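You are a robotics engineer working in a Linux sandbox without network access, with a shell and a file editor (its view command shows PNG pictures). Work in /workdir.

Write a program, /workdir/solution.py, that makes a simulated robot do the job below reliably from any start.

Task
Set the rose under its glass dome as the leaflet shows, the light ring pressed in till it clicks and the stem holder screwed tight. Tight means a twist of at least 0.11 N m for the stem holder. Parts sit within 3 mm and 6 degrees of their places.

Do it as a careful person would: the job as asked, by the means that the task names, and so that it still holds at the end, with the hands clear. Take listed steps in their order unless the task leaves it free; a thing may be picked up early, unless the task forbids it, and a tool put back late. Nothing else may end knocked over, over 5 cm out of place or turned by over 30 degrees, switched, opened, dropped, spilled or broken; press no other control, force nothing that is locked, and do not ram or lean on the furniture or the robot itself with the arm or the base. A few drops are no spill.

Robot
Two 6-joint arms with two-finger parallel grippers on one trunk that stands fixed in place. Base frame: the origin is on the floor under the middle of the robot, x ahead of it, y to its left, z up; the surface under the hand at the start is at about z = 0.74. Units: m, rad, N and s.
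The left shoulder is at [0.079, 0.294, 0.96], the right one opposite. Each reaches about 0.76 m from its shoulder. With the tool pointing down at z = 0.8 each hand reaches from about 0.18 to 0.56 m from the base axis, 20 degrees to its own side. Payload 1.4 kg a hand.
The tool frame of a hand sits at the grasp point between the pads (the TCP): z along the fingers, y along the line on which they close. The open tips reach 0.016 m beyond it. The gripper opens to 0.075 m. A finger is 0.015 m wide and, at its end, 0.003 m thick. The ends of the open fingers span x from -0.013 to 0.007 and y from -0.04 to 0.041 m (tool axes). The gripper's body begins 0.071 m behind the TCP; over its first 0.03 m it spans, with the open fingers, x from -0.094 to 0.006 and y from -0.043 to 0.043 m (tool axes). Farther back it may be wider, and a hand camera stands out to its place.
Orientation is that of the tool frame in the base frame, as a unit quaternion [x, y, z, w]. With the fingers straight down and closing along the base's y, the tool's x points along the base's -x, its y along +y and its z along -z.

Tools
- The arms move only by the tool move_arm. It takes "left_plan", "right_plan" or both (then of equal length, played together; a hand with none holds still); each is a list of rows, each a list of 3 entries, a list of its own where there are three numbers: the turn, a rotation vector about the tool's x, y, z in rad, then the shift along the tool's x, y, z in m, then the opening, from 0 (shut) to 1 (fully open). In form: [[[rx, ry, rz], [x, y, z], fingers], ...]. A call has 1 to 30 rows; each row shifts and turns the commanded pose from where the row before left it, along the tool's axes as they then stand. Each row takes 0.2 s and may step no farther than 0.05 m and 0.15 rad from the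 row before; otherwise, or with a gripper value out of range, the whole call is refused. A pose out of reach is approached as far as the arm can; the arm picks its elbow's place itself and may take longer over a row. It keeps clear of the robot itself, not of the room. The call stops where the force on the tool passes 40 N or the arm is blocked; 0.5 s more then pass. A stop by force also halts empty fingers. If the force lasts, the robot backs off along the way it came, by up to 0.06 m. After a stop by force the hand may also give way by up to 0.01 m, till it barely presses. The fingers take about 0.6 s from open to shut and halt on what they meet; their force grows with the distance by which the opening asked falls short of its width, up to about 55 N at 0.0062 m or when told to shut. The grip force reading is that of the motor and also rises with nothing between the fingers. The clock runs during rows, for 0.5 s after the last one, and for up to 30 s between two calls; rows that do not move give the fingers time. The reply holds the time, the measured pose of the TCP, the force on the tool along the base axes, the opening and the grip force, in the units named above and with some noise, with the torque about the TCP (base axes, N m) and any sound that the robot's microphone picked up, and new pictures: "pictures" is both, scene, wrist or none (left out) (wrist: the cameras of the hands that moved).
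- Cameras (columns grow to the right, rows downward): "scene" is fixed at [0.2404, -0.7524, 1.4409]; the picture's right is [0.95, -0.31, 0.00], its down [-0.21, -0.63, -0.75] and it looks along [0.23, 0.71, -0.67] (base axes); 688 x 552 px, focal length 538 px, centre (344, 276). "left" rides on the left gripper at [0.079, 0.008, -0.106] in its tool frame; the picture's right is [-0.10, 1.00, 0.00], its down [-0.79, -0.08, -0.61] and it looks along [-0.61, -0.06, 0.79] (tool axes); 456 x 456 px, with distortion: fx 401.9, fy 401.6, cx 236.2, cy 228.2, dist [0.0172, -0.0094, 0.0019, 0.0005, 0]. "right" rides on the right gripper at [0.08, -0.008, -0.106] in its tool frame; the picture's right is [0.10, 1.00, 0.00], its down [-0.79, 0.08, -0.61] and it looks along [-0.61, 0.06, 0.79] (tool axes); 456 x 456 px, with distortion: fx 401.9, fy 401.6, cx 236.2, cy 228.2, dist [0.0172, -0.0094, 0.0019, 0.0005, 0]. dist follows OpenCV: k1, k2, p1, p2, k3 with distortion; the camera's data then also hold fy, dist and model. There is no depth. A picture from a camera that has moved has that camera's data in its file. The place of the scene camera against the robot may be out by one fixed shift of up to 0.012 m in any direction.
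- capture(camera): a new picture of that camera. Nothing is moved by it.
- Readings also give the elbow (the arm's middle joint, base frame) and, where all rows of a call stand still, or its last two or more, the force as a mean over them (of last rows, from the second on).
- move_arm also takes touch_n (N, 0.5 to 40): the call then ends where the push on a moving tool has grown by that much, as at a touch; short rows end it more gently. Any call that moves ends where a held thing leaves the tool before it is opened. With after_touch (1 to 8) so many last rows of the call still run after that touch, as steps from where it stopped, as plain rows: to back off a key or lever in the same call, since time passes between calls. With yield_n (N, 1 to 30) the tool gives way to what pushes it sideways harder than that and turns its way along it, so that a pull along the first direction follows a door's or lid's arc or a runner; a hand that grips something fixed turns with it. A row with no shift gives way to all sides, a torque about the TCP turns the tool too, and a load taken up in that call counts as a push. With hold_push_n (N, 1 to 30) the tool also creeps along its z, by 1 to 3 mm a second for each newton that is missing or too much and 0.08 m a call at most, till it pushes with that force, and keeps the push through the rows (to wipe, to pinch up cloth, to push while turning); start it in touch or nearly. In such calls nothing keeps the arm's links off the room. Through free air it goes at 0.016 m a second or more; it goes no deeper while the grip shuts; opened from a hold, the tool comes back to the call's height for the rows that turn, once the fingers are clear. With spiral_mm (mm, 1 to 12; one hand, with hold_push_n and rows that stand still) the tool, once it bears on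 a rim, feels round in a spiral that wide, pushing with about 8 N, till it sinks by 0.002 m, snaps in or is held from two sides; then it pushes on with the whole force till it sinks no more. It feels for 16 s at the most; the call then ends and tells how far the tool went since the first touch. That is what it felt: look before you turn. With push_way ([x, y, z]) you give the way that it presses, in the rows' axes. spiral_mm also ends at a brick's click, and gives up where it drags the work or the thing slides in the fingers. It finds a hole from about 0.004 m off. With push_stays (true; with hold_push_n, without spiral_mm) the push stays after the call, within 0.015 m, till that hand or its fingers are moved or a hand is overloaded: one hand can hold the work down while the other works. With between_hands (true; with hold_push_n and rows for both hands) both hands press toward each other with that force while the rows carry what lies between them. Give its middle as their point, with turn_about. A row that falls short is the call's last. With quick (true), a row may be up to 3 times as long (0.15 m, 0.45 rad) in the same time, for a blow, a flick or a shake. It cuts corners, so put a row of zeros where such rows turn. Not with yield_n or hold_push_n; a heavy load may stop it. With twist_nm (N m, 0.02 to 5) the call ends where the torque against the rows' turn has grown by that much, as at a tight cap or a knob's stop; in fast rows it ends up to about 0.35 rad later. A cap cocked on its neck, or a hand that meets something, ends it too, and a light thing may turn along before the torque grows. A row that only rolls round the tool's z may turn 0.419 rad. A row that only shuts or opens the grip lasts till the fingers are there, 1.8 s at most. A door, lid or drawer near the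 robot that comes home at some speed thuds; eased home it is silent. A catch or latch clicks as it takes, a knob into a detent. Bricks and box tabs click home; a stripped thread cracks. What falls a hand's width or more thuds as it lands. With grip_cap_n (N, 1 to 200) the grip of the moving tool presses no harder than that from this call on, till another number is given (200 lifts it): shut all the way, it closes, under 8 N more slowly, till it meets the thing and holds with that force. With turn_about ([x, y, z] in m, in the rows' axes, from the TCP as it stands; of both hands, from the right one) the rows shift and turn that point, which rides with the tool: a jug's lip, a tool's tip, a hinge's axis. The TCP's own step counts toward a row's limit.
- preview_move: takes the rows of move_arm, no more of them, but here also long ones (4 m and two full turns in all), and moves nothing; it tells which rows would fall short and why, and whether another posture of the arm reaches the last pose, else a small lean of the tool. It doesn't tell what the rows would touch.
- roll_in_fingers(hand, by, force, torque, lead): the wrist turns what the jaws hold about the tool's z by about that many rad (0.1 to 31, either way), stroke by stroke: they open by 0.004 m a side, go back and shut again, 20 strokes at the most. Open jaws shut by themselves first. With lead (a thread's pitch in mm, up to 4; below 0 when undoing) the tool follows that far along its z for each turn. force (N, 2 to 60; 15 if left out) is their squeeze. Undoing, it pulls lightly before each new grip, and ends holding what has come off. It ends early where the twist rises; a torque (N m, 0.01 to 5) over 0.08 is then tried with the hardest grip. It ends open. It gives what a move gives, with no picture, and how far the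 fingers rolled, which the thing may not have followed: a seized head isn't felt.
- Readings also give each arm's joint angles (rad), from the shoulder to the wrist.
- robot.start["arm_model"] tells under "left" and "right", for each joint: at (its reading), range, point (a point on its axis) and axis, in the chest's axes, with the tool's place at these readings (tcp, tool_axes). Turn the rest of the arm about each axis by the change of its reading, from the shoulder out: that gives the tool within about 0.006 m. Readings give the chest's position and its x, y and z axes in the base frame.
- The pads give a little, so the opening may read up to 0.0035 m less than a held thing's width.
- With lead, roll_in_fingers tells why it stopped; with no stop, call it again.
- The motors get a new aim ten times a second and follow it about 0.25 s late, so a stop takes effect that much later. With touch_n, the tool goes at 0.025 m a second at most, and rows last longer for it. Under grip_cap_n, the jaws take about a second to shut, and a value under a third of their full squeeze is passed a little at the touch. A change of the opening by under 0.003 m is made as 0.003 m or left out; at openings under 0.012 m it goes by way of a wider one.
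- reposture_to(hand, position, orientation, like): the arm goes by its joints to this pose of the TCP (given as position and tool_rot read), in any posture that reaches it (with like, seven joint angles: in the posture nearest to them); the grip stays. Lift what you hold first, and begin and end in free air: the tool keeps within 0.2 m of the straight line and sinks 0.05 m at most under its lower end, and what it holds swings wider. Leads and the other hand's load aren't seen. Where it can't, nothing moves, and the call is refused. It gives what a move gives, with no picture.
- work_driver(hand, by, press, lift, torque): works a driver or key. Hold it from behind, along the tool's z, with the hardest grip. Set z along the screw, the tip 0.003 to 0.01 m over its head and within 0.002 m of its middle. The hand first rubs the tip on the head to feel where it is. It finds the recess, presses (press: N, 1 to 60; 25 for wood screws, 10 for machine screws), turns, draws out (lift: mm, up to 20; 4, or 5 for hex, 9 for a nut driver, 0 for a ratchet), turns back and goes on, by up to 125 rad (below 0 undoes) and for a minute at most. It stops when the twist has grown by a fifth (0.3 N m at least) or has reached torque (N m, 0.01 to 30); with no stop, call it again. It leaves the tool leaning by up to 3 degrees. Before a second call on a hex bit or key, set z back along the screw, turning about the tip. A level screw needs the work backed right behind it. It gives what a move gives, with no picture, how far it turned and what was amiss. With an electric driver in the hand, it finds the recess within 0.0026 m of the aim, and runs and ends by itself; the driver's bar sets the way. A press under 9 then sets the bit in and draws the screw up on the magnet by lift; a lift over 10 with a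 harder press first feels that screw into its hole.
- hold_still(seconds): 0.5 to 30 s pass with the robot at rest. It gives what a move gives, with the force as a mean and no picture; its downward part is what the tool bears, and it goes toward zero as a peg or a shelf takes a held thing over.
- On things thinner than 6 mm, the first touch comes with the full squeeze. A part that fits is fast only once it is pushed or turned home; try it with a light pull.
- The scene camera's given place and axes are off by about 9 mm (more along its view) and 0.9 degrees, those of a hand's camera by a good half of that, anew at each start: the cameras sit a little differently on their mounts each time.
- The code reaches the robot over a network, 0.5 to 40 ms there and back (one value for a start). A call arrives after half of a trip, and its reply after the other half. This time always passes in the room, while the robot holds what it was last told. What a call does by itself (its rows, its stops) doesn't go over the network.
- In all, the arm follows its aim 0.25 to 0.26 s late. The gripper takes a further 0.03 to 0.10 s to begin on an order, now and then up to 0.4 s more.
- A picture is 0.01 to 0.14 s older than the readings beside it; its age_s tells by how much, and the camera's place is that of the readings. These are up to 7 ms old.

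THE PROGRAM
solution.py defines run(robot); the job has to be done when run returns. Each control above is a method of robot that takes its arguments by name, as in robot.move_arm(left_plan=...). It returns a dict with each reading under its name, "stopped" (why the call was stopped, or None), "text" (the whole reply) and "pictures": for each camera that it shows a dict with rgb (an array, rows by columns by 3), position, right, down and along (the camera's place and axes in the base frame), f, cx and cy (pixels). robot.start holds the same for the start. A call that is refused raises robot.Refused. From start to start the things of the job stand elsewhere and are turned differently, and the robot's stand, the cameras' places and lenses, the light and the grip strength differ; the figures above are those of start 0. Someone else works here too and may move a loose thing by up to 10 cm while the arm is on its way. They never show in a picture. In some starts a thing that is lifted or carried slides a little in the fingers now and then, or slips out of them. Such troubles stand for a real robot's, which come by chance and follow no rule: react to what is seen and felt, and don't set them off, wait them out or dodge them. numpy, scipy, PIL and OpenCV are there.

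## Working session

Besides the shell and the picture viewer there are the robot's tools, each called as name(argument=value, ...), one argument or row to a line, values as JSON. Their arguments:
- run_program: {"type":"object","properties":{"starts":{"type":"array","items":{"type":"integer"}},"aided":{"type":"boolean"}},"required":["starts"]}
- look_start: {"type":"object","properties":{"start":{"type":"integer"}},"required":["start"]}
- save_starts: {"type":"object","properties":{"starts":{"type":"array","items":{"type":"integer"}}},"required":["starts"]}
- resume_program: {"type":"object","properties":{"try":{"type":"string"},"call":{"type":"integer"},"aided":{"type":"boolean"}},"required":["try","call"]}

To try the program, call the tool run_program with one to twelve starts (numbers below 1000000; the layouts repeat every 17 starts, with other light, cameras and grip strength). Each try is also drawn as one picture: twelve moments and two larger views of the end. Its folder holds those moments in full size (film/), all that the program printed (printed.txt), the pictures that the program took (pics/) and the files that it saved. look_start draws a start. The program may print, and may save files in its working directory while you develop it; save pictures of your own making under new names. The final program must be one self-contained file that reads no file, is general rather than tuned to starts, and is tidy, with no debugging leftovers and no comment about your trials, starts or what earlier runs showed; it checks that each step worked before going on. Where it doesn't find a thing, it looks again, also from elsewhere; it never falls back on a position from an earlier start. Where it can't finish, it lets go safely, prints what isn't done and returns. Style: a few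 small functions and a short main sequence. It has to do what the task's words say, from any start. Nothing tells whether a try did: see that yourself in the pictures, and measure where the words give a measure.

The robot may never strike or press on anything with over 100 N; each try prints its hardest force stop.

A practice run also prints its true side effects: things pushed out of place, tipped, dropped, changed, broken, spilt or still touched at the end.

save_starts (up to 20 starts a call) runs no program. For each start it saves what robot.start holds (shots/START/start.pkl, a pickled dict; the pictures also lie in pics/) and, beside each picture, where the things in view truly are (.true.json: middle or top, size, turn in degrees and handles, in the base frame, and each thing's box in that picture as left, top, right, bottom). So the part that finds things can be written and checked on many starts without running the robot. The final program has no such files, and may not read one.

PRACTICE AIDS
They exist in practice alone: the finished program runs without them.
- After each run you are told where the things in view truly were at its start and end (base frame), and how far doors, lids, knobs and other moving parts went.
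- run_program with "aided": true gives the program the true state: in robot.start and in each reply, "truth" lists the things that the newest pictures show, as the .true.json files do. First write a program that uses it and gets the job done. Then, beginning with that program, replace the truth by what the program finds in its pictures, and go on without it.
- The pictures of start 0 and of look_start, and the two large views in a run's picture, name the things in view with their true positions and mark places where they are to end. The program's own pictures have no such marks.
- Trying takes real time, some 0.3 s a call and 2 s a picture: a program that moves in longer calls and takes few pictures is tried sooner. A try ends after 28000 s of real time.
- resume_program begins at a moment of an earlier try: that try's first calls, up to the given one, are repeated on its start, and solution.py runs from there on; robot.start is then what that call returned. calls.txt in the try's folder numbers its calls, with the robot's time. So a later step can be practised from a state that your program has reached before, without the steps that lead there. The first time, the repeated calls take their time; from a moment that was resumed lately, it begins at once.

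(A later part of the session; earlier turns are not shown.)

```bash
cd /workdir; cat src/j_build.py dev/full.py dev/hook.py
```

```text
# ---------------------------------------------------------------- building on the plinth

def sight_plinth(bench, view):
    """Fit the plinth, and the ring in it, in a view."""
    plinth, ring = bench.plinth, bench.things["ring"]
    built = [("black", apply(ring.offset, ring.corners))] * (ring.carrier is plinth)
    hiding = [solid for thing in bench.known() if thing.carrier and thing.name != "dome" and not (built and thing is ring)
              for solid in thing.solids()]
    fit = measure([view], plinth, plinth.pose, (4, 4, 2, 0.3, 0.3, 3), built, hiding)
    note("plinth", view, fit, plinth.pose)
    return fit.pose if fit.count > 60 and fit.share > 0.4 else None


def sight_part(bench, part, hand, wanted):
    """Measure a part on or over the plinth in so many views that show the plinth too.

    The first is the hand's own; the other hand's camera goes round for more.
    """
    plinth, views, eyes = bench.plinth, [], []
    for looker in [hand] + [hand.other] * 3:
        if looker is not hand:
            target = (apply(part.pose, (0, 0, 0.01)) + apply(plinth.pose, (0, 0, 0.03))) / 2
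            bench.travel(looker, bench.viewpoint(looker, target, 0.27 if part.name == "dome" else 0.22, eyes, 0.55))
        view = looker.look()
        seen = sight_plinth(bench, view)
        if seen is not None or looker is not hand:
            eyes.append(view.pose[:3, 3])
        if seen is not None:
            if looker is hand:
                plinth.place.spot = seen
            view.pose = plinth.pose @ inv(seen) @ view.pose
            views.append(view)
        if len(views) == wanted:
            break
    if not views:
        bench.study(view)
        raise Trouble("the plinth is not where it was seen")
    tilt = HANDLING[part.name].tilt if part.carrier is hand or part.name == "rose" else 0.05
    fit = measure(views, part, part.pose, (3, 3, 3, tilt, tilt, 3))
    for view in views: note(part.name + " part", view, fit, part.pose)
    if fit.count < 30 or fit.share < 0.4:
        if part.carrier is plinth:
            part.last_seen, part.carrier, part.places = part.pose, None, []
        raise Trouble(f"the {part.name} is not where it should be")
    part.offset = inv(part.carrier.pose) @ fit.pose


def seat(bench, part, goal):
    """Line up what a hand holds and lower it to a pose on the plinth."""
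    hand, handling = part.carrier, HANDLING[part.name]

    def above(height):
        return at(z=height) @ bench.plinth.pose @ goal @ inv(part.offset)

    bench.park(hand.other)
    bench.travel(hand, hand.solve(above(handling.lift))[0])
    review_hold(hand)
    hand.slide(above(handling.lift), within=0.002)
    for height in handling.stages:
        hand.lower(above(height))
        hand.play([])
        sight_part(bench, part, hand, 2)
        log("miss", mm(inv(bench.plinth.pose @ goal) @ part.pose), true_rel(part.name))
        hand.settle(above(height), 0.002)
    hand.lower(above(handling.entry))
    log("entry", mm(inv(bench.plinth.pose @ goal) @ part.pose))
    left = hand.lower(above(0), 5, 0)
    log("down", mm(inv(bench.plinth.pose @ goal) @ part.pose), hand.force)
    if left > handling.proud + 0.003:
        raise Trouble(f"the {part.name} did not go in")


def leave(bench, part):
    """Count what a hand holds as part of the plinth."""
    part.carrier.load, part.offset, part.carrier = None, inv(bench.plinth.pose) @ part.pose, bench.plinth


def sits(bench, part, proud=0.0):
    """Whether a part is in its seat, or at most so far above it."""
    if part.carrier is not bench.plinth:
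        return False
    miss = min(inv(HANDLING[part.name].seat @ HANDLING[part.name].turns) @ part.offset, key=lambda T: -T[0, 0])
    return (norm(miss[:2, 3]) < 0.0025 and miss[2, 3] < proud + 0.002 and lean(miss) < radians(5)
            and abs(heading(miss[:3, 0])) < radians(5 if len(HANDLING[part.name].turns) < 3 else 8))


def press_ring(bench, hand):
    """Push the ring home with the two fingertips."""
    ring, tool = bench.things["ring"], pose(hand.pose[:3, :3], (0, 0, 0))
    tips = apply(tool, FINGERTIP)
    weights = np.exp(-(tips[:, 2] - tips[:, 2].min()) / 0.001)
    touch = at(*apply(bench.plinth.pose, (0, 0, 0.038)) - (*weights @ tips[:, :2] / weights.sum(), tips[:, 2].min())) @ tool
    hand.open(0.046)
    hand.settle(at(z=0.02) @ touch, 0.002)
    hand.lower(at(z=0.003) @ touch)
    hand.heard.clear()
    while not hand.heard and hand.force[2] < 34 and hand.pose[2, 3] > touch[2, 3] - 0.012:
        hand.shift(np.r_[0.2 * (touch - hand.pose)[:2, 3], -0.001])
        trace(hand, touch, 0.001)
    log("press", hand.heard, hand.force, (hand.pose - touch)[:3, 3] * 1e3)
    clicked = bool(hand.heard)
    hand.slide(at(z=0.03) @ touch, within=0.004)
    if not clicked:
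        raise Trouble("the ring did not click")
    ring.offset = HANDLING["ring"].seat


def stroke(bench, hand):
    """The longest clockwise run of turns through which a hand can take the holder on its stud."""
    holder, handling = bench.things["holder"], HANDLING["holder"]
    axis = at(*(bench.plinth.pose @ handling.seat)[:3, 3])
    free = np.tile(ease(hand, holder, axis, FLANGE_GRIP, bench.obstacles(holder)) > 0.1, 2)
    run = max(np.split(np.arange(len(free)), np.flatnonzero(np.diff(free)) + 1), key=lambda run: free[run].sum())
    if free[run].sum() < 5:
        raise Trouble("no room to turn the holder")
    return radians(15 * run[::-1])


def twist(hand, centre, angles, idle):
    """Turn what the fingers hold clockwise about an upright axis; tells whether it has come tight.

    `idle` gathers the torques that are read while it runs freely.
    """
    def step(angle):
        nonlocal tool
        last, tool = tool, at(*centre) @ rz(angle) @ at(*-centre) @ tool
        hand.advance(last, at(*0.5 * (last - hand.pose)[:2, 3]) @ tool)
        return hand.reply[hand.name + "_wrist_torque"][2]

    tool = hand.pose
    for angle in np.diff(angles):
        idle.append(step(angle))
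        if idle[-1] > np.median(idle) + 0.13:
            more = [step(-0.04) for _ in range(3)]
            log("rise", idle[-1], more, np.median(idle))
            if np.mean(more) > np.median(idle) + 0.16:
                return True
    return False


def screw_holder(bench, hand):
    """Screw the holder down by its flange, stroke by stroke, until the twist rises."""
    holder, angles, idle = bench.things["holder"], stroke(bench, hand), [0.03] * 5
    for _ in range(int(40 / np.ptp(angles)) + 2):
        now = heading((hand.pose @ inv(FLANGE_GRIP.pose))[:3, 0])
        now += 2 * np.pi * np.round((angles.mean() - now) / (2 * np.pi))
        hand.open(FLANGE_GRIP.opening)
        hand.follow(hand.solve(at(*holder.pose[:3, 3] + (0, 0, 0.012)) @ rz(np.linspace(now, angles[0], 10)) @ FLANGE_GRIP.pose)[0])
        sight_part(bench, holder, hand, 1)
        hand.lower(at(*holder.pose[:3, 3]) @ rz(angles[0]) @ FLANGE_GRIP.pose)
        hand.shut(40)
        if not sits(bench, holder, 0.001):
            hand.lower(at(z=-0.006) @ hand.pose, 3, 0)
        tight = twist(hand, holder.pose[:3, 3], angles, idle)
        log("stroke", np.round(np.array(idle[-len(angles) + 1:]) * 100).astype(int), mm(holder.offset)[:3], true_rel("holder"))
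        if tight:
            hand.open(FLANGE_GRIP.opening)
            hand.slide(at(z=0.035) @ hand.pose, within=0.004)
            bench.study(hand.look())
            sight_part(bench, holder, hand, 1)
            return
    raise Trouble("the holder does not come tight")


def install(bench, part):
    """Put a part in its seat, make it fast and check it."""
    handling = HANDLING[part.name]
    if not sits(bench, part, handling.proud):
        goal = inv(bench.plinth.pose) @ bring(bench, part, bench.plinth.pose[None] @ handling.seat)
        hand = part.fitter = part.carrier
        if part.name == "holder":
            angles = stroke(bench, hand)
            goal = inv(bench.plinth.pose) @ at(*(bench.plinth.pose @ goal)[:3, 3]) @ rz(angles[0])
        seat(bench, part, goal)
        leave(bench, part)
        part.offset = goal if part.name != 'holder' else at(*part.offset[:3, 3])
        if part.name == "holder":
            bench.park(hand.other)
            twist(hand, part.pose[:3, 3], angles, [0.03] * 5)
        else:
            hand.open(part.grip.opening)
            hand.slide(at(z=0.03) @ hand.pose, within=0.004)
            if part.name != "ring":
                sight_part(bench, part, hand, 2)
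    if part.name == "ring":
        press_ring(bench, part.fitter)
    if part.name == "holder":
        screw_holder(bench, part.fitter)
    log("SAT", part.name, mm(inv(handling.seat) @ part.offset), sits(bench, part), true_rel(part.name))
    if not sits(bench, part):
        raise Trouble(f"the {part.name} does not sit right")


def move_plinth(bench, plinth):
    """Stand the plinth where the hands can reach all its seats."""
    bench.find(plinth)
    sites = choose_site(bench)
    if np.abs(inv(plinth.pose) @ sites - np.eye(4)).max((1, 2)).min() > 0.01 or plinth.carrier:
        set_down(bench, plinth, bring(bench, plinth, sites))


def back_off(bench):
    """After a step that went wrong: see what the hands still hold, and lift them clear."""
    for hand in bench.hands:
        with suppress(Trouble):
            if hand.load:
                check_hold(hand)
        with suppress(Trouble):
            if not hand.load:
                hand.open(max(hand.width + 0.012, 0.04))
            if hand.load or least_gap(hand, hand.q, bench.obstacles()) < 0.02:
                hand.slide(at(z=0.03) @ hand.pose, within=0.005)


def persist(bench, step, thing):
    """Try a step until it has worked; if it keeps failing, with a fresh grip."""
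    for attempt in range(8):
        try:
            if attempt % 3 == 2 and thing.carrier in bench.hands:
                put_aside(bench, thing)
            return step(bench, thing)
        except Trouble as trouble:
            print(f"Trying again: {trouble}")
            log("AGAIN", trouble)
            back_off(bench)
    raise Trouble(f"the {thing.name} could not be put in its place")


def clear_away(bench):
    """End with empty hands, clear of the work."""
    for hand in bench.hands:
        with suppress(Trouble):
            if hand.load:
                put_aside(bench, hand.load)
        with suppress(Trouble):
            bench.park(hand)


def run(robot):
    robot = SPY[0] = Spy(robot); bench = Bench(robot)
    try:
        bench.survey(); report(bench)
        for th in bench.things.values(): bench.find(th)
        freeze(bench, "survey")
        steps(bench, ["plinth"] + ORDER)
        clear_away(bench)
    except Trouble as e: log("TROUBLE", e)
    except Exception: log(traceback.format_exc())
    robot.capture(camera="scene"); log("END", *[f"{n}={true_rel(n)}" for n in ORDER])


# ================================================================ DEV ONLY
import pickle, time, os, sys, traceback
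np.set_printoptions(precision=2, suppress=True, linewidth=200)
_log = open("log.txt", "a")
_print = print
def print(*a, **k):
    if "file" in k: _print(*a, **k)
TRUE = dict(plinth='marble plinth', dome='glass dome', ring='light ring', moss='moss cushion', sprig='leaf sprig', rose='rose head', holder='stem holder', plate='name plate')
class Spy:
    """Counts calls, remembers truth."""
    def __init__(s, robot, n=0):
        s.r, s.n, s.start, s.truth = robot, n, robot.start, {}
        s.take(robot.start)
    def take(s, o):
        for t in o.get("truth") or []: s.truth[t["name"]] = t
        s.clock = o.get("clock", getattr(s, "clock", 0))
    def __getattr__(s, k):
        f = getattr(s.r, k)
        def g(**a):
            s.n += 1
            o = f(**a); s.take(o); s.last = o
            if k != "capture":
                extra = {x: o[x] for x in o if "sound" in x or "heard" in x}
                if o.get("stopped") or extra or "short" in o["text"]: log("!!", k, o.get("stopped"), extra, [l[:160] for l in o["text"].split("\n") if "short" in l])
            return o
        return g
SPY = [None]
def log(*a):
    print(f"[{SPY[0].n} {SPY[0].clock:.0f}s]", *a, file=_log, flush=True)
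def mm(T):
    v = step_of(T); return np.r_[v[:3] * 1e3, np.degrees(v[3:])].round(1)
def keep(view, tag, **more):
    o = view.hand.other
    pickle.dump(dict(name=view.hand.name, q=view.q, width=view.width, trim=view.hand.trim.copy(), pose=view.pose, other=(o.q, o.width), other_trim=o.trim.copy(),
                     picture=SPY[0].last["pictures"][view.hand.name], truth=dict(SPY[0].truth), **more), open(f"{tag}.pkl", "wb"))
_look = Hand.look
def look(self):
    v = _look(self); v.n = SPY[0].n; keep(v, f"v{v.n:04d}"); return v
Hand.look = look
def freeze(bench, tag):
    """Pickle the bench as plain state (classes by name)."""
    class P(pickle.Pickler):
        def persistent_id(s, o):
            if isinstance(o, Spy): return "robot"
            if isinstance(o, type) and globals().get(o.__name__) is o: return o.__name__
    with open(f"{tag}.bench", "wb") as f: P(f).dump((bench, SPY[0].n, SPY[0].truth))
    log("frozen", tag)
def thaw(path, robot):
    class U(pickle.Unpickler):
        def persistent_load(s, k): return robot if k == "robot" else globals()[k]
    with open(path, "rb") as f: bench, n, truth = U(f).load()
    if robot is not None: robot.n, robot.truth = n, truth
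    for name, new in make_things().items():
        old = bench.things[name]
        for p in old.places: p.rest = new.rests[[r is p.rest for r in old.rests].index(True)]
        old.__dict__.update({k: v for k, v in new.__dict__.items() if k not in old.__dict__ or k in ("shape", "rests", "stand", "corners", "radius")})
    for h in bench.hands: h.__dict__.setdefault('heard', [])
    return bench
def report(bench):
    T = SPY[0].truth; line = ""
    for n, th in bench.things.items():
        if not th.known: line += f" {n}:NONE"; continue
        t = T.get(TRUE.get(n, n)); c = apply(th.pose, (0, 0, {"rose": .0425, "holder": .017}.get(n, 0)))
        line += f" {n[:6]}:" + ("%d,%d" % tuple(((c[:2] - t["centre"][:2]) * 1e3).round()) if t else "?")
        if th.places: line += "(%d/%d)" % (th.place.belief, sorted([0] + [p.belief for p in th.places])[-2])
    log(line)
def note(what, view, fit, guess):
    d = np.r_[(fit.pose[:3, 3] - guess[:3, 3]) * 1e3, mm(fit.pose @ inv(guess))[3:]].round(1)
    log(f"  v{view.n} {view.hand.name[0]} {what}: {d} n={fit.count} s={fit.share:.2f} w={fit.whole:.2f}")
    pickle.dump((fit.pose, view.pose), open(f"f{view.n:04d}_{what.split()[0]}.pkl", "wb"))
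def note_grip(hand):
    log("  grip", hand.load.name, "w %.1f" % (hand.width * 1e3), "F", hand.reply[hand.name + "_gripper_force"], "off", mm(hand.load.offset @ hand.load.grip.pose))
_trace = open("trace.txt", "a")
def trace(hand, T, step):
    print(SPY[0].n, "%.1f" % (step * 1e3), ((hand.pose[:3, 3] - T[:3, 3]) * 1e3).round(1), mm(hand.pose @ inv(T))[3:], np.array(hand.reply.get(hand.name + "_mean force", hand.force)).round(1), file=_trace, flush=True)
def true_rel(name):
    """Truth of a part in the plinth's frame."""
    T = SPY[0].truth
    if TRUE[name] not in T: return None
    p, t = T["marble plinth"], T[TRUE[name]]
    c = apply(inv(at(*p["centre"][:2], TABLE) @ rz(radians(p["yaw"]))), np.array(t["centre"])) * 1e3
    return "T:%.0f,%.0f y%d t%s z%d-%d" % (c[0], c[1], (t["yaw"] - p["yaw"]) % 360, t.get("tilt"), *np.round((np.array(t.get("foot_top_z", [0, 0])) - TABLE) * 1e3))
def begin(robot, runs, tag):
    """The frozen bench that belongs to the moment at which a try was resumed."""
    robot = SPY[0] = Spy(robot); s = os.getcwd().split("start")[-1]
    bench = thaw(f"/workdir/runs/{runs}_start{s}/{tag}.bench", robot)
    for p in bench.things["plate"].places:
        if p.spot[:2, 1] @ backwards(bench.top) < 0: p.spot = p.spot @ rz(np.pi)
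    return bench

def steps(bench, names):
    try:
        for name in names:
            persist(bench, move_plinth if name == "plinth" else install, bench.things[name]); freeze(bench, name)
    except Trouble as e: log("TROUBLE", e)
    except Exception: log(traceback.format_exc())
```

```bash
cd /workdir; cat src/b_vision.py src/d_shapes.py
```

```text
# ---------------------------------------------------------------- pictures

def tint(rgb):
    """Log red/green and log green/blue relative to the table's wood, and log brightness."""
    level = np.log(rgb + 8)
    return level[..., 0] - level[..., 1] - 0.14, level[..., 1] - level[..., 2] - 0.28, level[..., 1]


def balanced(rgb):
    """The picture, smoothed and rid of the camera's colour cast where it shows enough of the table."""
    rgb = cv2.GaussianBlur(rgb.astype(np.float32), (0, 0), 0.7)
    a, b, l = tint(rgb[::4, ::4])
    wood = (np.abs(a) < 0.12) & (np.abs(b) < 0.12) & (l > 4.9)
    if wood.sum() > 500:
        rgb *= np.exp([-np.median(a[wood]), 0, np.median(b[wood])]).astype(np.float32)
    return rgb


# For each material: a score that is high on it, and the score at which it begins.
MATERIALS = {
    "brass": (lambda a, b, l: b + 2 * np.minimum(a, 0) - 2 * np.maximum(a - 0.35, 0), 0.36),
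    "green": (lambda a, b, l: 0.15 * np.minimum(b, 0.8) - a, 0.22),
    "red": (lambda a, b, l: a - 0.5 * b, 0.4),
    "marble": (lambda a, b, l: -b - np.maximum(4.4 - l, 0), 0.1),
    "black": (lambda a, b, l: 0.5 * (4.6 - l) - np.hypot(a + 0.14, b + 0.28), -0.08),
    "finger": (lambda a, b, l: 5 - l, 0.5),
    "hole": (lambda a, b, l: 5 - l, 0.7),
    "oak": (lambda a, b, l: 1.5 * a + 0.25 * (5.2 - l), 0.14),
    "glass": (lambda a, b, l: -l, None),
    "table": (lambda a, b, l: -np.maximum(np.hypot(a, b), 0.2 * (5.3 - l)), -0.08),
    "wood": (lambda a, b, l: -np.hypot(a - 0.05, 0.7 * (b - 0.11)), -0.17),
}


def sample(image, uv):
    flat = uv.reshape(-1, 2).astype(np.float32)
    rows = np.resize(flat, (len(flat) // 256 + 1, 256, 2))
    values = cv2.remap(image, rows, None, cv2.INTER_LINEAR, borderMode=cv2.BORDER_REPLICATE)
    return values.reshape(-1, *image.shape[2:])[:len(flat)].reshape(uv.shape[:-1] + image.shape[2:])


def fill(image, points, value):
    cv2.fillConvexPoly(image, cv2.convexHull(np.round(np.clip(points, -2e4, 2e4)).astype(np.int32)), value)


def disc(radius):
    return cv2.getStructuringElement(cv2.MORPH_ELLIPSE, (2 * radius + 1,) * 2)


class View:
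    """One picture of a hand camera, with the state of both arms when it was taken."""

    def __init__(self, hand, picture):
        self.hand, self.q, self.width = hand, hand.q, hand.width
        self.arms = [(arm, arm.q, arm.width) for arm in (hand, hand.other)]
        self.focal = np.array([picture["f"], picture.get("fy", picture["f"])])
        self.centre = np.array([picture["cx"], picture["cy"]]) - 0.5
        self.lens = np.array(picture.get("dist", np.zeros(5)), float)
        self.rgb, self.masks, self.solids = balanced(picture["rgb"]), {}, []
        self.place()

    def place(self):
        """Put the camera where the present calibration has it, and mask the robot."""
        self.pose = self.hand.camera(self.q)
        self.clear = np.ones(self.rgb.shape[:2], np.uint8)
        self.clear[int(self.project(apply(self.hand.frames(self.q)[6], (7e-3, 0, -0.062)))[1]):] = 0
        for arm, q, width in self.arms:
            pieces = [apply(arm.frames(q)[6], finger) for finger in both_fingers(FINGER, width)]
            if arm is not self.hand:
                pieces += [centre + radius * BALL for centre, radius in zip(*arm.balls(q, width)) if radius > 0.0095]
            for piece in pieces:
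                if ((piece - self.pose[:3, 3]) @ self.pose[:3, 2]).min() > 0.02:
                    fill(self.clear, self.project(piece), 0)
        self.clear = cv2.erode(self.clear, disc(2), borderValue=0)

    def pixels(self, points):
        """Pixels of points that are given in the camera's frame."""
        xy = points[..., :2] / np.maximum(points[..., 2:], 1e-3)
        x, y = xy[..., 0], xy[..., 1]
        r = np.minimum(x * x + y * y, 1.5)
        k1, k2, p1, p2 = self.lens[:4]
        skew = np.stack([2 * p1 * x * y + p2 * (r + 2 * x * x), p1 * (r + 2 * y * y) + 2 * p2 * x * y], -1)
        return (xy * (1 + k1 * r + k2 * r * r)[..., None] + skew) * self.focal + self.centre

    def project(self, points):
        return self.pixels((points - self.pose[:3, 3]) @ self.pose[:3, :3])

    def sees(self, uv):
        return sample(self.clear, uv) > 0

    def on_level(self, uv, z):
        """The point at height z that is seen at a pixel."""
        ray = self.pose[:3, :3] @ np.r_[(uv - self.centre) / self.focal, 1]
        return self.pose[:3, 3] + ray * (z - self.pose[2, 3]) / min(ray[2], -0.02)

    def shows(self, material):
        if material not in self.masks:
            score, threshold = MATERIALS[material]
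            if material == "hole":
                ground = tint(cv2.medianBlur(np.clip(self.rgb, 0, 255).astype(np.uint8), 21).astype(np.float32))
                threshold = np.where(MATERIALS["oak"][0](*ground) > 0.03, score(*ground) + 0.5, np.inf)
            self.masks[material] = (score(*tint(self.rgb)) > threshold).astype(np.uint8)
        return self.masks[material]


# ---------------------------------------------------------------- fitting shapes to pictures

def outline(view, C, corners, gap):
    """Points along the outline of a convex piece at pose C in the camera, with their normals."""
    uv = view.pixels(apply(C, corners))
    first = cv2.convexHull(uv.astype(np.float32), returnPoints=False).ravel()
    second = np.roll(first, -1)
    edge = uv[second] - uv[first]
    length = norm(edge, axis=1) + 1e-9
    run = np.r_[0, np.cumsum(length)]
    along = np.arange(gap / 2, run[-1], max(gap, run[-1] / 200))
    k = np.searchsorted(run, along) - 1
    share = ((along - run[k]) / length[k])[:, None]
    points = corners[first[k]] * (1 - share) + corners[second[k]] * share
    return points, np.c_[edge[k, 1], -edge[k, 0]] / length[k, None]


def find_edges(view, uv, normal, material, reach):
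    """Offsets along the normals at which the material ends, and which of them are sound."""
    score, threshold = MATERIALS[material]
    t = np.arange(-reach - 3, reach + 3.1, 0.5)
    profile = score(*tint(sample(view.rgb, uv[:, None] + normal[:, None] * t[:, None])))
    if threshold is not None:
        profile = np.clip(profile, threshold - 0.4, threshold + 0.4)
    fall = (profile[:, :-6] - profile[:, 6:]) * np.exp(-0.35 * (t[3:-3] / reach) ** 2)
    rough = t[6:-6][fall[:, 3:-3].argmax(1)]
    across = uv[:, None] + normal[:, None] * (rough[:, None] + np.arange(-3, 3.1, 0.5))[..., None]
    colours = sample(view.rgb, across)
    inner, outer = colours[:, :2].mean(1), colours[:, -2:].mean(1)
    jump = (inner - outer)[:, None]
    cover = np.clip(((colours - outer[:, None]) * jump).sum(-1) / ((jump ** 2).sum(-1) + 1), 0, 1)
    within, beyond = score(*tint(inner)), score(*tint(outer))
    sound = view.sees(across).all(1) & (within - beyond > 0.08)
    if material in ("black", "oak", "hole"):
        sound &= within > threshold - 0.25
    elif material != "glass":
        sound &= (within > threshold) & (beyond < threshold)
    if material == "marble":
        sound &= (tint(outer)[1] < 0.2) & (tint(outer)[2] > 4.4)
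    return rough + cover.sum(1) / 2 - 3.25, sound


def find_lines(view, uv, normal, width, reach):
    """Offsets along the normals of a dark line on a pale ground, and which of them are sound."""
    def green(offsets):
        return sample(view.rgb, uv[:, None] + normal[:, None] * offsets[..., None])[..., 1] + 8

    t = np.tile(np.arange(-reach, reach + 0.1, 0.5), (len(uv), 1))
    side = width[:, None] + 1.5
    depth = np.minimum(green(t + side), green(t - side)) * 3 / (green(t) + green(t + side / 4) + green(t - side / 4))
    rough = t[0][depth.argmax(1)]
    across = rough[:, None] + np.linspace(-1, 1, 25) * (side + 0.5)
    level = green(across)
    dip = np.clip(1 - level / np.linspace(level[:, 0], level[:, -1], 25).T, 0, 1)
    dip = np.clip(dip / (dip.max(1, keepdims=True) + 1e-6) - 0.3, 0, 0.4) + 1e-9
    yellow = tint(sample(view.rgb, uv[:, None] + normal[:, None] * across[..., None]))[1].max(1)
    sound = (depth.max(1) > 1.2) & (level[:, [0, -1]].min(1) > 83) & (yellow < 0.2)
    return (dip * across).sum(1) / dip.sum(1), sound & view.sees(uv + normal * rough[:, None])


def outside(uv, hulls):
    """Which pixels lie clear of some convex polygons."""
    clear = np.ones(len(uv), bool)
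    for hull in hulls:
        near = ((uv > hull.min((0, 1)) - 2) & (uv < hull.max((0, 1)) + 2)).all(1) & clear
        clear[near] = [cv2.pointPolygonTest(hull, p, True) < -1.5 for p in uv[near].tolist()]
    return clear


def match_shape(view, T, shape, reach, behind=()):
    """A shape's visible outline points, their normals, where the picture has them, which of them
    are sound, and how many points the whole outline has.

    A shape is a list of convex pieces, each with its material. `behind` lists solids that may hide it.
    """
    C = inv(view.pose) @ T
    shape = shape if C[2, 3] > 0.05 else []
    hulls = [(kind, corners, cv2.convexHull(view.pixels(apply(C, corners)).astype(np.float32)))
             for kind, corners in shape]
    covers = [cv2.convexHull(view.project(solid).astype(np.float32)) for solid in behind]
    found, total = [(np.zeros((0, 3)), np.zeros((0, 2)), np.zeros((0, 2)), np.zeros(0, bool))], 1
    for material, corners in shape:
        points, normal = outline(view, C, corners, 2.5)
        uv = view.pixels(apply(C, points))
        kin = ("red", "green") if material in ("red", "green") else (material,)
        bare = outside(uv, [hull for kind, other, hull in hulls if kind in kin and other is not corners])
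        total += bare.sum()
        bare &= view.sees(uv)
        bare[bare] = outside(uv[bare], covers)
        points, normal, uv = points[bare], normal[bare], uv[bare]
        if not len(uv):
            continue
        if material == "groove":
            width = np.abs(((view.pixels(apply(C, points * (1.06, 1.06, 1))) - uv) * normal).sum(1))
            offset, sound = find_lines(view, uv, normal, width, reach)
        else:
            offset, sound = find_edges(view, uv, normal, material, reach + 3 * (material == "red"))
        found.append((points, normal * (0.35 if material == "red" else 1), uv + normal * offset[:, None], sound))
    return [np.concatenate(column) for column in zip(*found)] + [total]


class Fit:
    """The pose at which a shape best matches some views.

    `spread` is how far the true pose may be from the guess, in mm and degrees along the guess's axes.
    `whole` is the part of the outline that is in sight, `share` the part of that which the pictures
    confirm, `count` the number of such points. `free` is the pose with little regard to the guess.
    """

    def __init__(self, views, shape, guess, spread, reaches=(10, 6, 4, 3), behind=()):
        prior = np.diag(np.r_[np.array(spread[:3]) / 1000, radians(spread[3:])] ** -2.0)
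        x = np.zeros(6)
        for reach in reaches:
            matches = [match_shape(view, guess @ nudge(x), shape, reach, behind) for view in views]
            for _ in range(3):
                miss, slope = self.linearise(views, matches, guess, x)
                weight = 0.5 / (1 + (miss / max(0.7, reach / 3)) ** 2)
                self.information, pull = slope.T @ (slope * weight[:, None]), slope.T @ (weight * miss)
                self.free = guess @ nudge(x - np.linalg.solve(self.information + prior / 9, pull + prior @ x / 9))
                x = x - np.linalg.solve(self.information + prior, pull + prior @ x)
            if not len(miss):
                break
        visible = sum(len(match[0]) for match in matches)
        self.pose, self.count = guess @ nudge(x), int((np.abs(miss) < 1.5).sum())
        self.share, self.whole = self.count / max(1, visible), visible / sum(match[4] for match in matches)

    @staticmethod
    def linearise(views, matches, guess, x):
        poses = guess @ np.array([nudge(x + step) for step in 1e-5 * np.eye(7, 6, -1)])
        misses = np.concatenate([((view.project(apply(poses, points[ok])) - target[ok]) * normal[ok]).sum(-1)
                                 for view, (points, normal, target, ok, _) in zip(views, matches)], -1)
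        return misses[0], (misses[1:] - misses[0]).T / 1e-5


# ---------------------------------------------------------------- the things on the table

def leaf(x_side, y_side):
    base, tip = np.array([9.4, 4.1, 1.6]), np.array([35.7, 15.9, 6.2])
    widths = ((0, 0.3), (0.15, 0.75), (0.38, 1), (0.6, 0.85), (0.8, 0.48), (1, 0))
    return np.array([base + (tip - base) * along + np.multiply(edge, wide) for along, wide in widths
                     for edge in ((-4.2, 9.4, 1.8), (4.2, -9.4, 1.8))]) * (x_side, y_side, 1) / 1000


def plate_outline(foot):
    return np.vstack([block((-20, 20), (-1.5, 1.5), (foot, 22)), block((-16, 16), (-1.5, 1.5), (27,))])


class Place:
    """A spot on the table where a thing may be, how sure that is, and the sightings of it."""

    def __init__(self, spot, rest, belief=0.0):
        self.spot, self.rest, self.belief, self.sightings = level(spot), rest, belief, []


class Thing:
    """Something that is recognised by its shape; the first piece's material is what it is sought by.

    `rests` are the ways in which it can lie on the table, each a pose and the turn about the
    vertical, in degrees, after which it looks the same again. `stand` is what it stands in there.
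    A thing that is held or built in has a `carrier` and a pose `offset` from it.
    """

    def __init__(self, name, shape, *rests, stand=()):
        self.name, self.shape, self.rests, self.stand = name, shape, rests, list(stand)
        self.places, self.carrier, self.offset, self.last_seen = [], None, None, at(0.45, 0, TABLE)
        self.corners = np.vstack([corners for _, corners in shape])
        self.radius = max(norm(corners[:, :2], axis=1).max() for _, corners in self.lying(rests[0]))

    @property
    def place(self):
        return max(self.places, key=lambda place: place.belief, default=None)

    @property
    def known(self):
        return bool(self.carrier or self.places and self.place.belief > 40)

    @property
    def pose(self):
        return self.carrier.pose @ self.offset if self.carrier else self.place.spot @ self.place.rest[0]

    def lying(self, rest):
        """The shape as it rests on the table."""
        return [(material, apply(rest[0], corners)) for material, corners in self.shape] + self.stand

    def solids(self):
        return [apply(self.pose, corners) for _, corners in self.shape]

    def stand_solids(self):
        return [apply(self.place.spot, corners) for _, corners in self.stand if self.places]


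def level(T):
    """The pose on the table's top that lies under T and faces the same way."""
    return at(T[0, 3], T[1, 3], TABLE) @ rz(heading(T[:3, 0]))


def make_things():
    upright = np.eye(4)
    cap = [(47.85 * np.cos(a), 99.6 + 41.6 * np.sin(a)) for a in np.linspace(0, 1.4, 7)]
    bloom = (8.7, 47), (16, 51), (19.9, 57), (21.3, 64), (19.4, 72), (16.6, 79), (9.7, 84)
    things = [
        Thing("plinth", [("marble", lathe((68, 4), (68, 26), (66.8, 27.3), n=72)),
                         ("groove", lathe((46.65, 26.8), n=72)),
                         ("brass", block((-23.3, 23.3), (-60.4, -51.7), (27.3, 35.7))),
                         ("brass", lathe((2.6, 30), (2.6, 52.5), (1.6, 53.5), n=16))], (upright, 360)),
        Thing("dome", [("brass", lathe((10.6, 151.9), (10.6, 162.4), (6.9, 165))),
                       ("brass", lathe((10.5, 137.4), (10.5, 141.4))),
                       ("glass", lathe((47.85, 0), *cap, n=48))], (upright, 0)),
        Thing("ring", [("black", lathe((29.1, 0), (29.1, 11.8), n=48))], (upright, 0)),
        Thing("moss", [("green", lathe((18.9, 0), (18.9, 20.1), (15.2, 24)))], (upright, 0)),
        Thing("sprig", [("green", lathe((10.5, 0), (10.5, 14.8)))]
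              + [("green", leaf(x, y)) for x in (1, -1) for y in (1, -1)], (upright, 180)),
        Thing("rose", [("red", lathe(*bloom, n=24)), ("green", lathe((1, 0), (2.5, 3), (3, 36), n=16)),
                       ("green", lathe((3, 36), (7, 44), (10, 49), n=16))],
              (at(z=0.021) @ ry(np.pi / 2) @ at(z=-0.065), 360)),
        Thing("holder", [("brass", lathe((12.9, 0), (12.9, 10.7))), ("brass", lathe((6.8, 10.7), (6.8, 33.9)))],
              (at(z=0.0118) @ ry(radians(104.5)) @ at(z=-0.014), 360), (upright, 0)),
        Thing("plate", [("brass", plate_outline(8))], (at(z=0.012), 180),
              stand=[("oak", block((-35, 35), (-25, 25), (0, 20)))]),
        Thing("rose block", [("hole", lathe((4, 30), n=12)), ("oak", block((-30, 30), (-30, 30), (0, 30)))],
              (upright, 90))]
    return {thing.name: thing for thing in things}


def blobs(view, shape):
    """Places on the table at which a patch of a shape's colour has about the right size."""
    material = shape[0][0]
    corners = np.vstack([corners for kind, corners in shape if kind == material])
    mask = cv2.morphologyEx(view.shows(material), cv2.MORPH_CLOSE, disc(2)) * view.clear
    _, _, stats, centres = cv2.connectedComponentsWithStats(mask)
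    for area, uv in zip(stats[1:, 4], centres[1:]):
        point = view.on_level(uv, TABLE + corners[:, 2].mean())
        if area > 10 and norm(point - view.pose[:3, 3]) < 0.6 and norm(point[:2]) < 0.9:
            outlines = view.project(apply(at(*point[:2], TABLE) @ rz(around(45)[:4]), corners)).astype(np.float32)
            areas = [cv2.contourArea(cv2.convexHull(points)) for points in outlines]
            if 0.2 * min(areas) < area < 1.7 * max(areas):
                yield point[:2]


def rough_spot(view, shape, point, radius, period):
    """The spot near a point at which the inside of a shape best falls on its colours."""
    shifts = np.linspace(-0.25, 0.25, 5) * radius
    x, y, yaw = combinations(shifts, shifts, radians(np.arange(0, max(period, 1), 10)))
    spots = at(point[0] + x, point[1] + y, TABLE) @ rz(yaw)
    score = -np.hypot(x, y)
    for material, corners in shape:
        if material not in ("groove", "glass"):
            inner = corners[::len(corners) // 20 + 1] * 0.8 + corners.mean(0) * 0.2
            uv = view.project(apply(spots, inner))
            score = score + np.where(view.sees(uv), sample(view.shows(material), uv), 0.4).mean(1)
    return spots[score.argmax()]


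def track(view, thing, others, slack=2.0):
    """Weigh a thing's possible places by a view; the fit of the likeliest, if the view confirms it.

    slack is how far off the camera may be, in mm.
    """
    def fit_at(spot, rest):
        near = norm(spot[:2, 3] - view.pose[:2, 3])
        hiding = [solid for other in others if other.name != "dome" for solid in other.solids()
                  if norm(solid[:, :2].mean(0) - view.pose[:2, 3]) < near or other.carrier is thing]
        spread = (10 + slack, 10 + slack, slack, slack / 4, slack / 4, 12 if rest[1] else 0.01)
        return Fit([view], thing.lying(rest), spot, spread, (14, 10, 6, 4, 3), hiding)

    def confirms(fit):
        return fit.share > 0.55 and fit.count > 20 and fit.whole > 0.3

    fits = {place: fit_at(place.spot, place.rest) for place in thing.places}
    for rest in thing.rests:
        shape = thing.lying(rest)
        for point in blobs(view, shape):
            taken = [(other.pose, other.radius * 0.8) for other in others]
            taken += [(fit.pose, thing.radius) for fit in fits.values() if confirms(fit) and fit.share > 0.9]
            if all(norm(T[:2, 3] - point) > radius for T, radius in taken):
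                fit = fit_at(rough_spot(view, shape, point, thing.radius, rest[1]), rest)
                if confirms(fit):
                    same = [place for place in fits if place.rest is rest and alike(place, fit.pose, slack)]
                    if not same or fit.count > fits[same[0]].count:
                        fits[same[0] if same else Place(fit.pose, rest)] = fit
    for place, fit in fits.items():
        rivals = [rival for rival in fits.values() if norm(rival.pose[:2, 3] - fit.pose[:2, 3]) < thing.radius]
        if confirms(fit) and all(fit.count * fit.share > 0.97 * rival.count * rival.share for rival in rivals):
            place.belief = min(place.belief + fit.count * fit.share ** 3, 300)
            place.sightings.append(Sighting(view, fit, thing.radius))
            place.spot = level(fit.pose)
        elif fit.whole > 0.6:
            place.belief *= 0.25 if fit.share < 0.4 else 0.7
    ranked = sorted((place for place in fits if place.belief > 3), key=lambda place: -place.belief)
    thing.places = [place for k, place in enumerate(ranked)
                    if not any(better.rest is place.rest and alike(better, place.spot, 0) for better in ranked[:k])]
    if thing.known:
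        thing.last_seen = thing.pose
    return fits[thing.place] if thing.places and confirms(fits[thing.place]) else None


def alike(place, spot, slack):
    """Whether a spot is the same as a place, but for the error of the camera."""
    period = radians(place.rest[1] or 1)
    turned = (heading(spot[:3, 0]) - heading(place.spot[:3, 0]) + period / 2) % period - period / 2
    return norm(spot[:2, 3] - place.spot[:2, 3]) < 0.014 + slack * 0.002 and abs(turned) < 0.3
```

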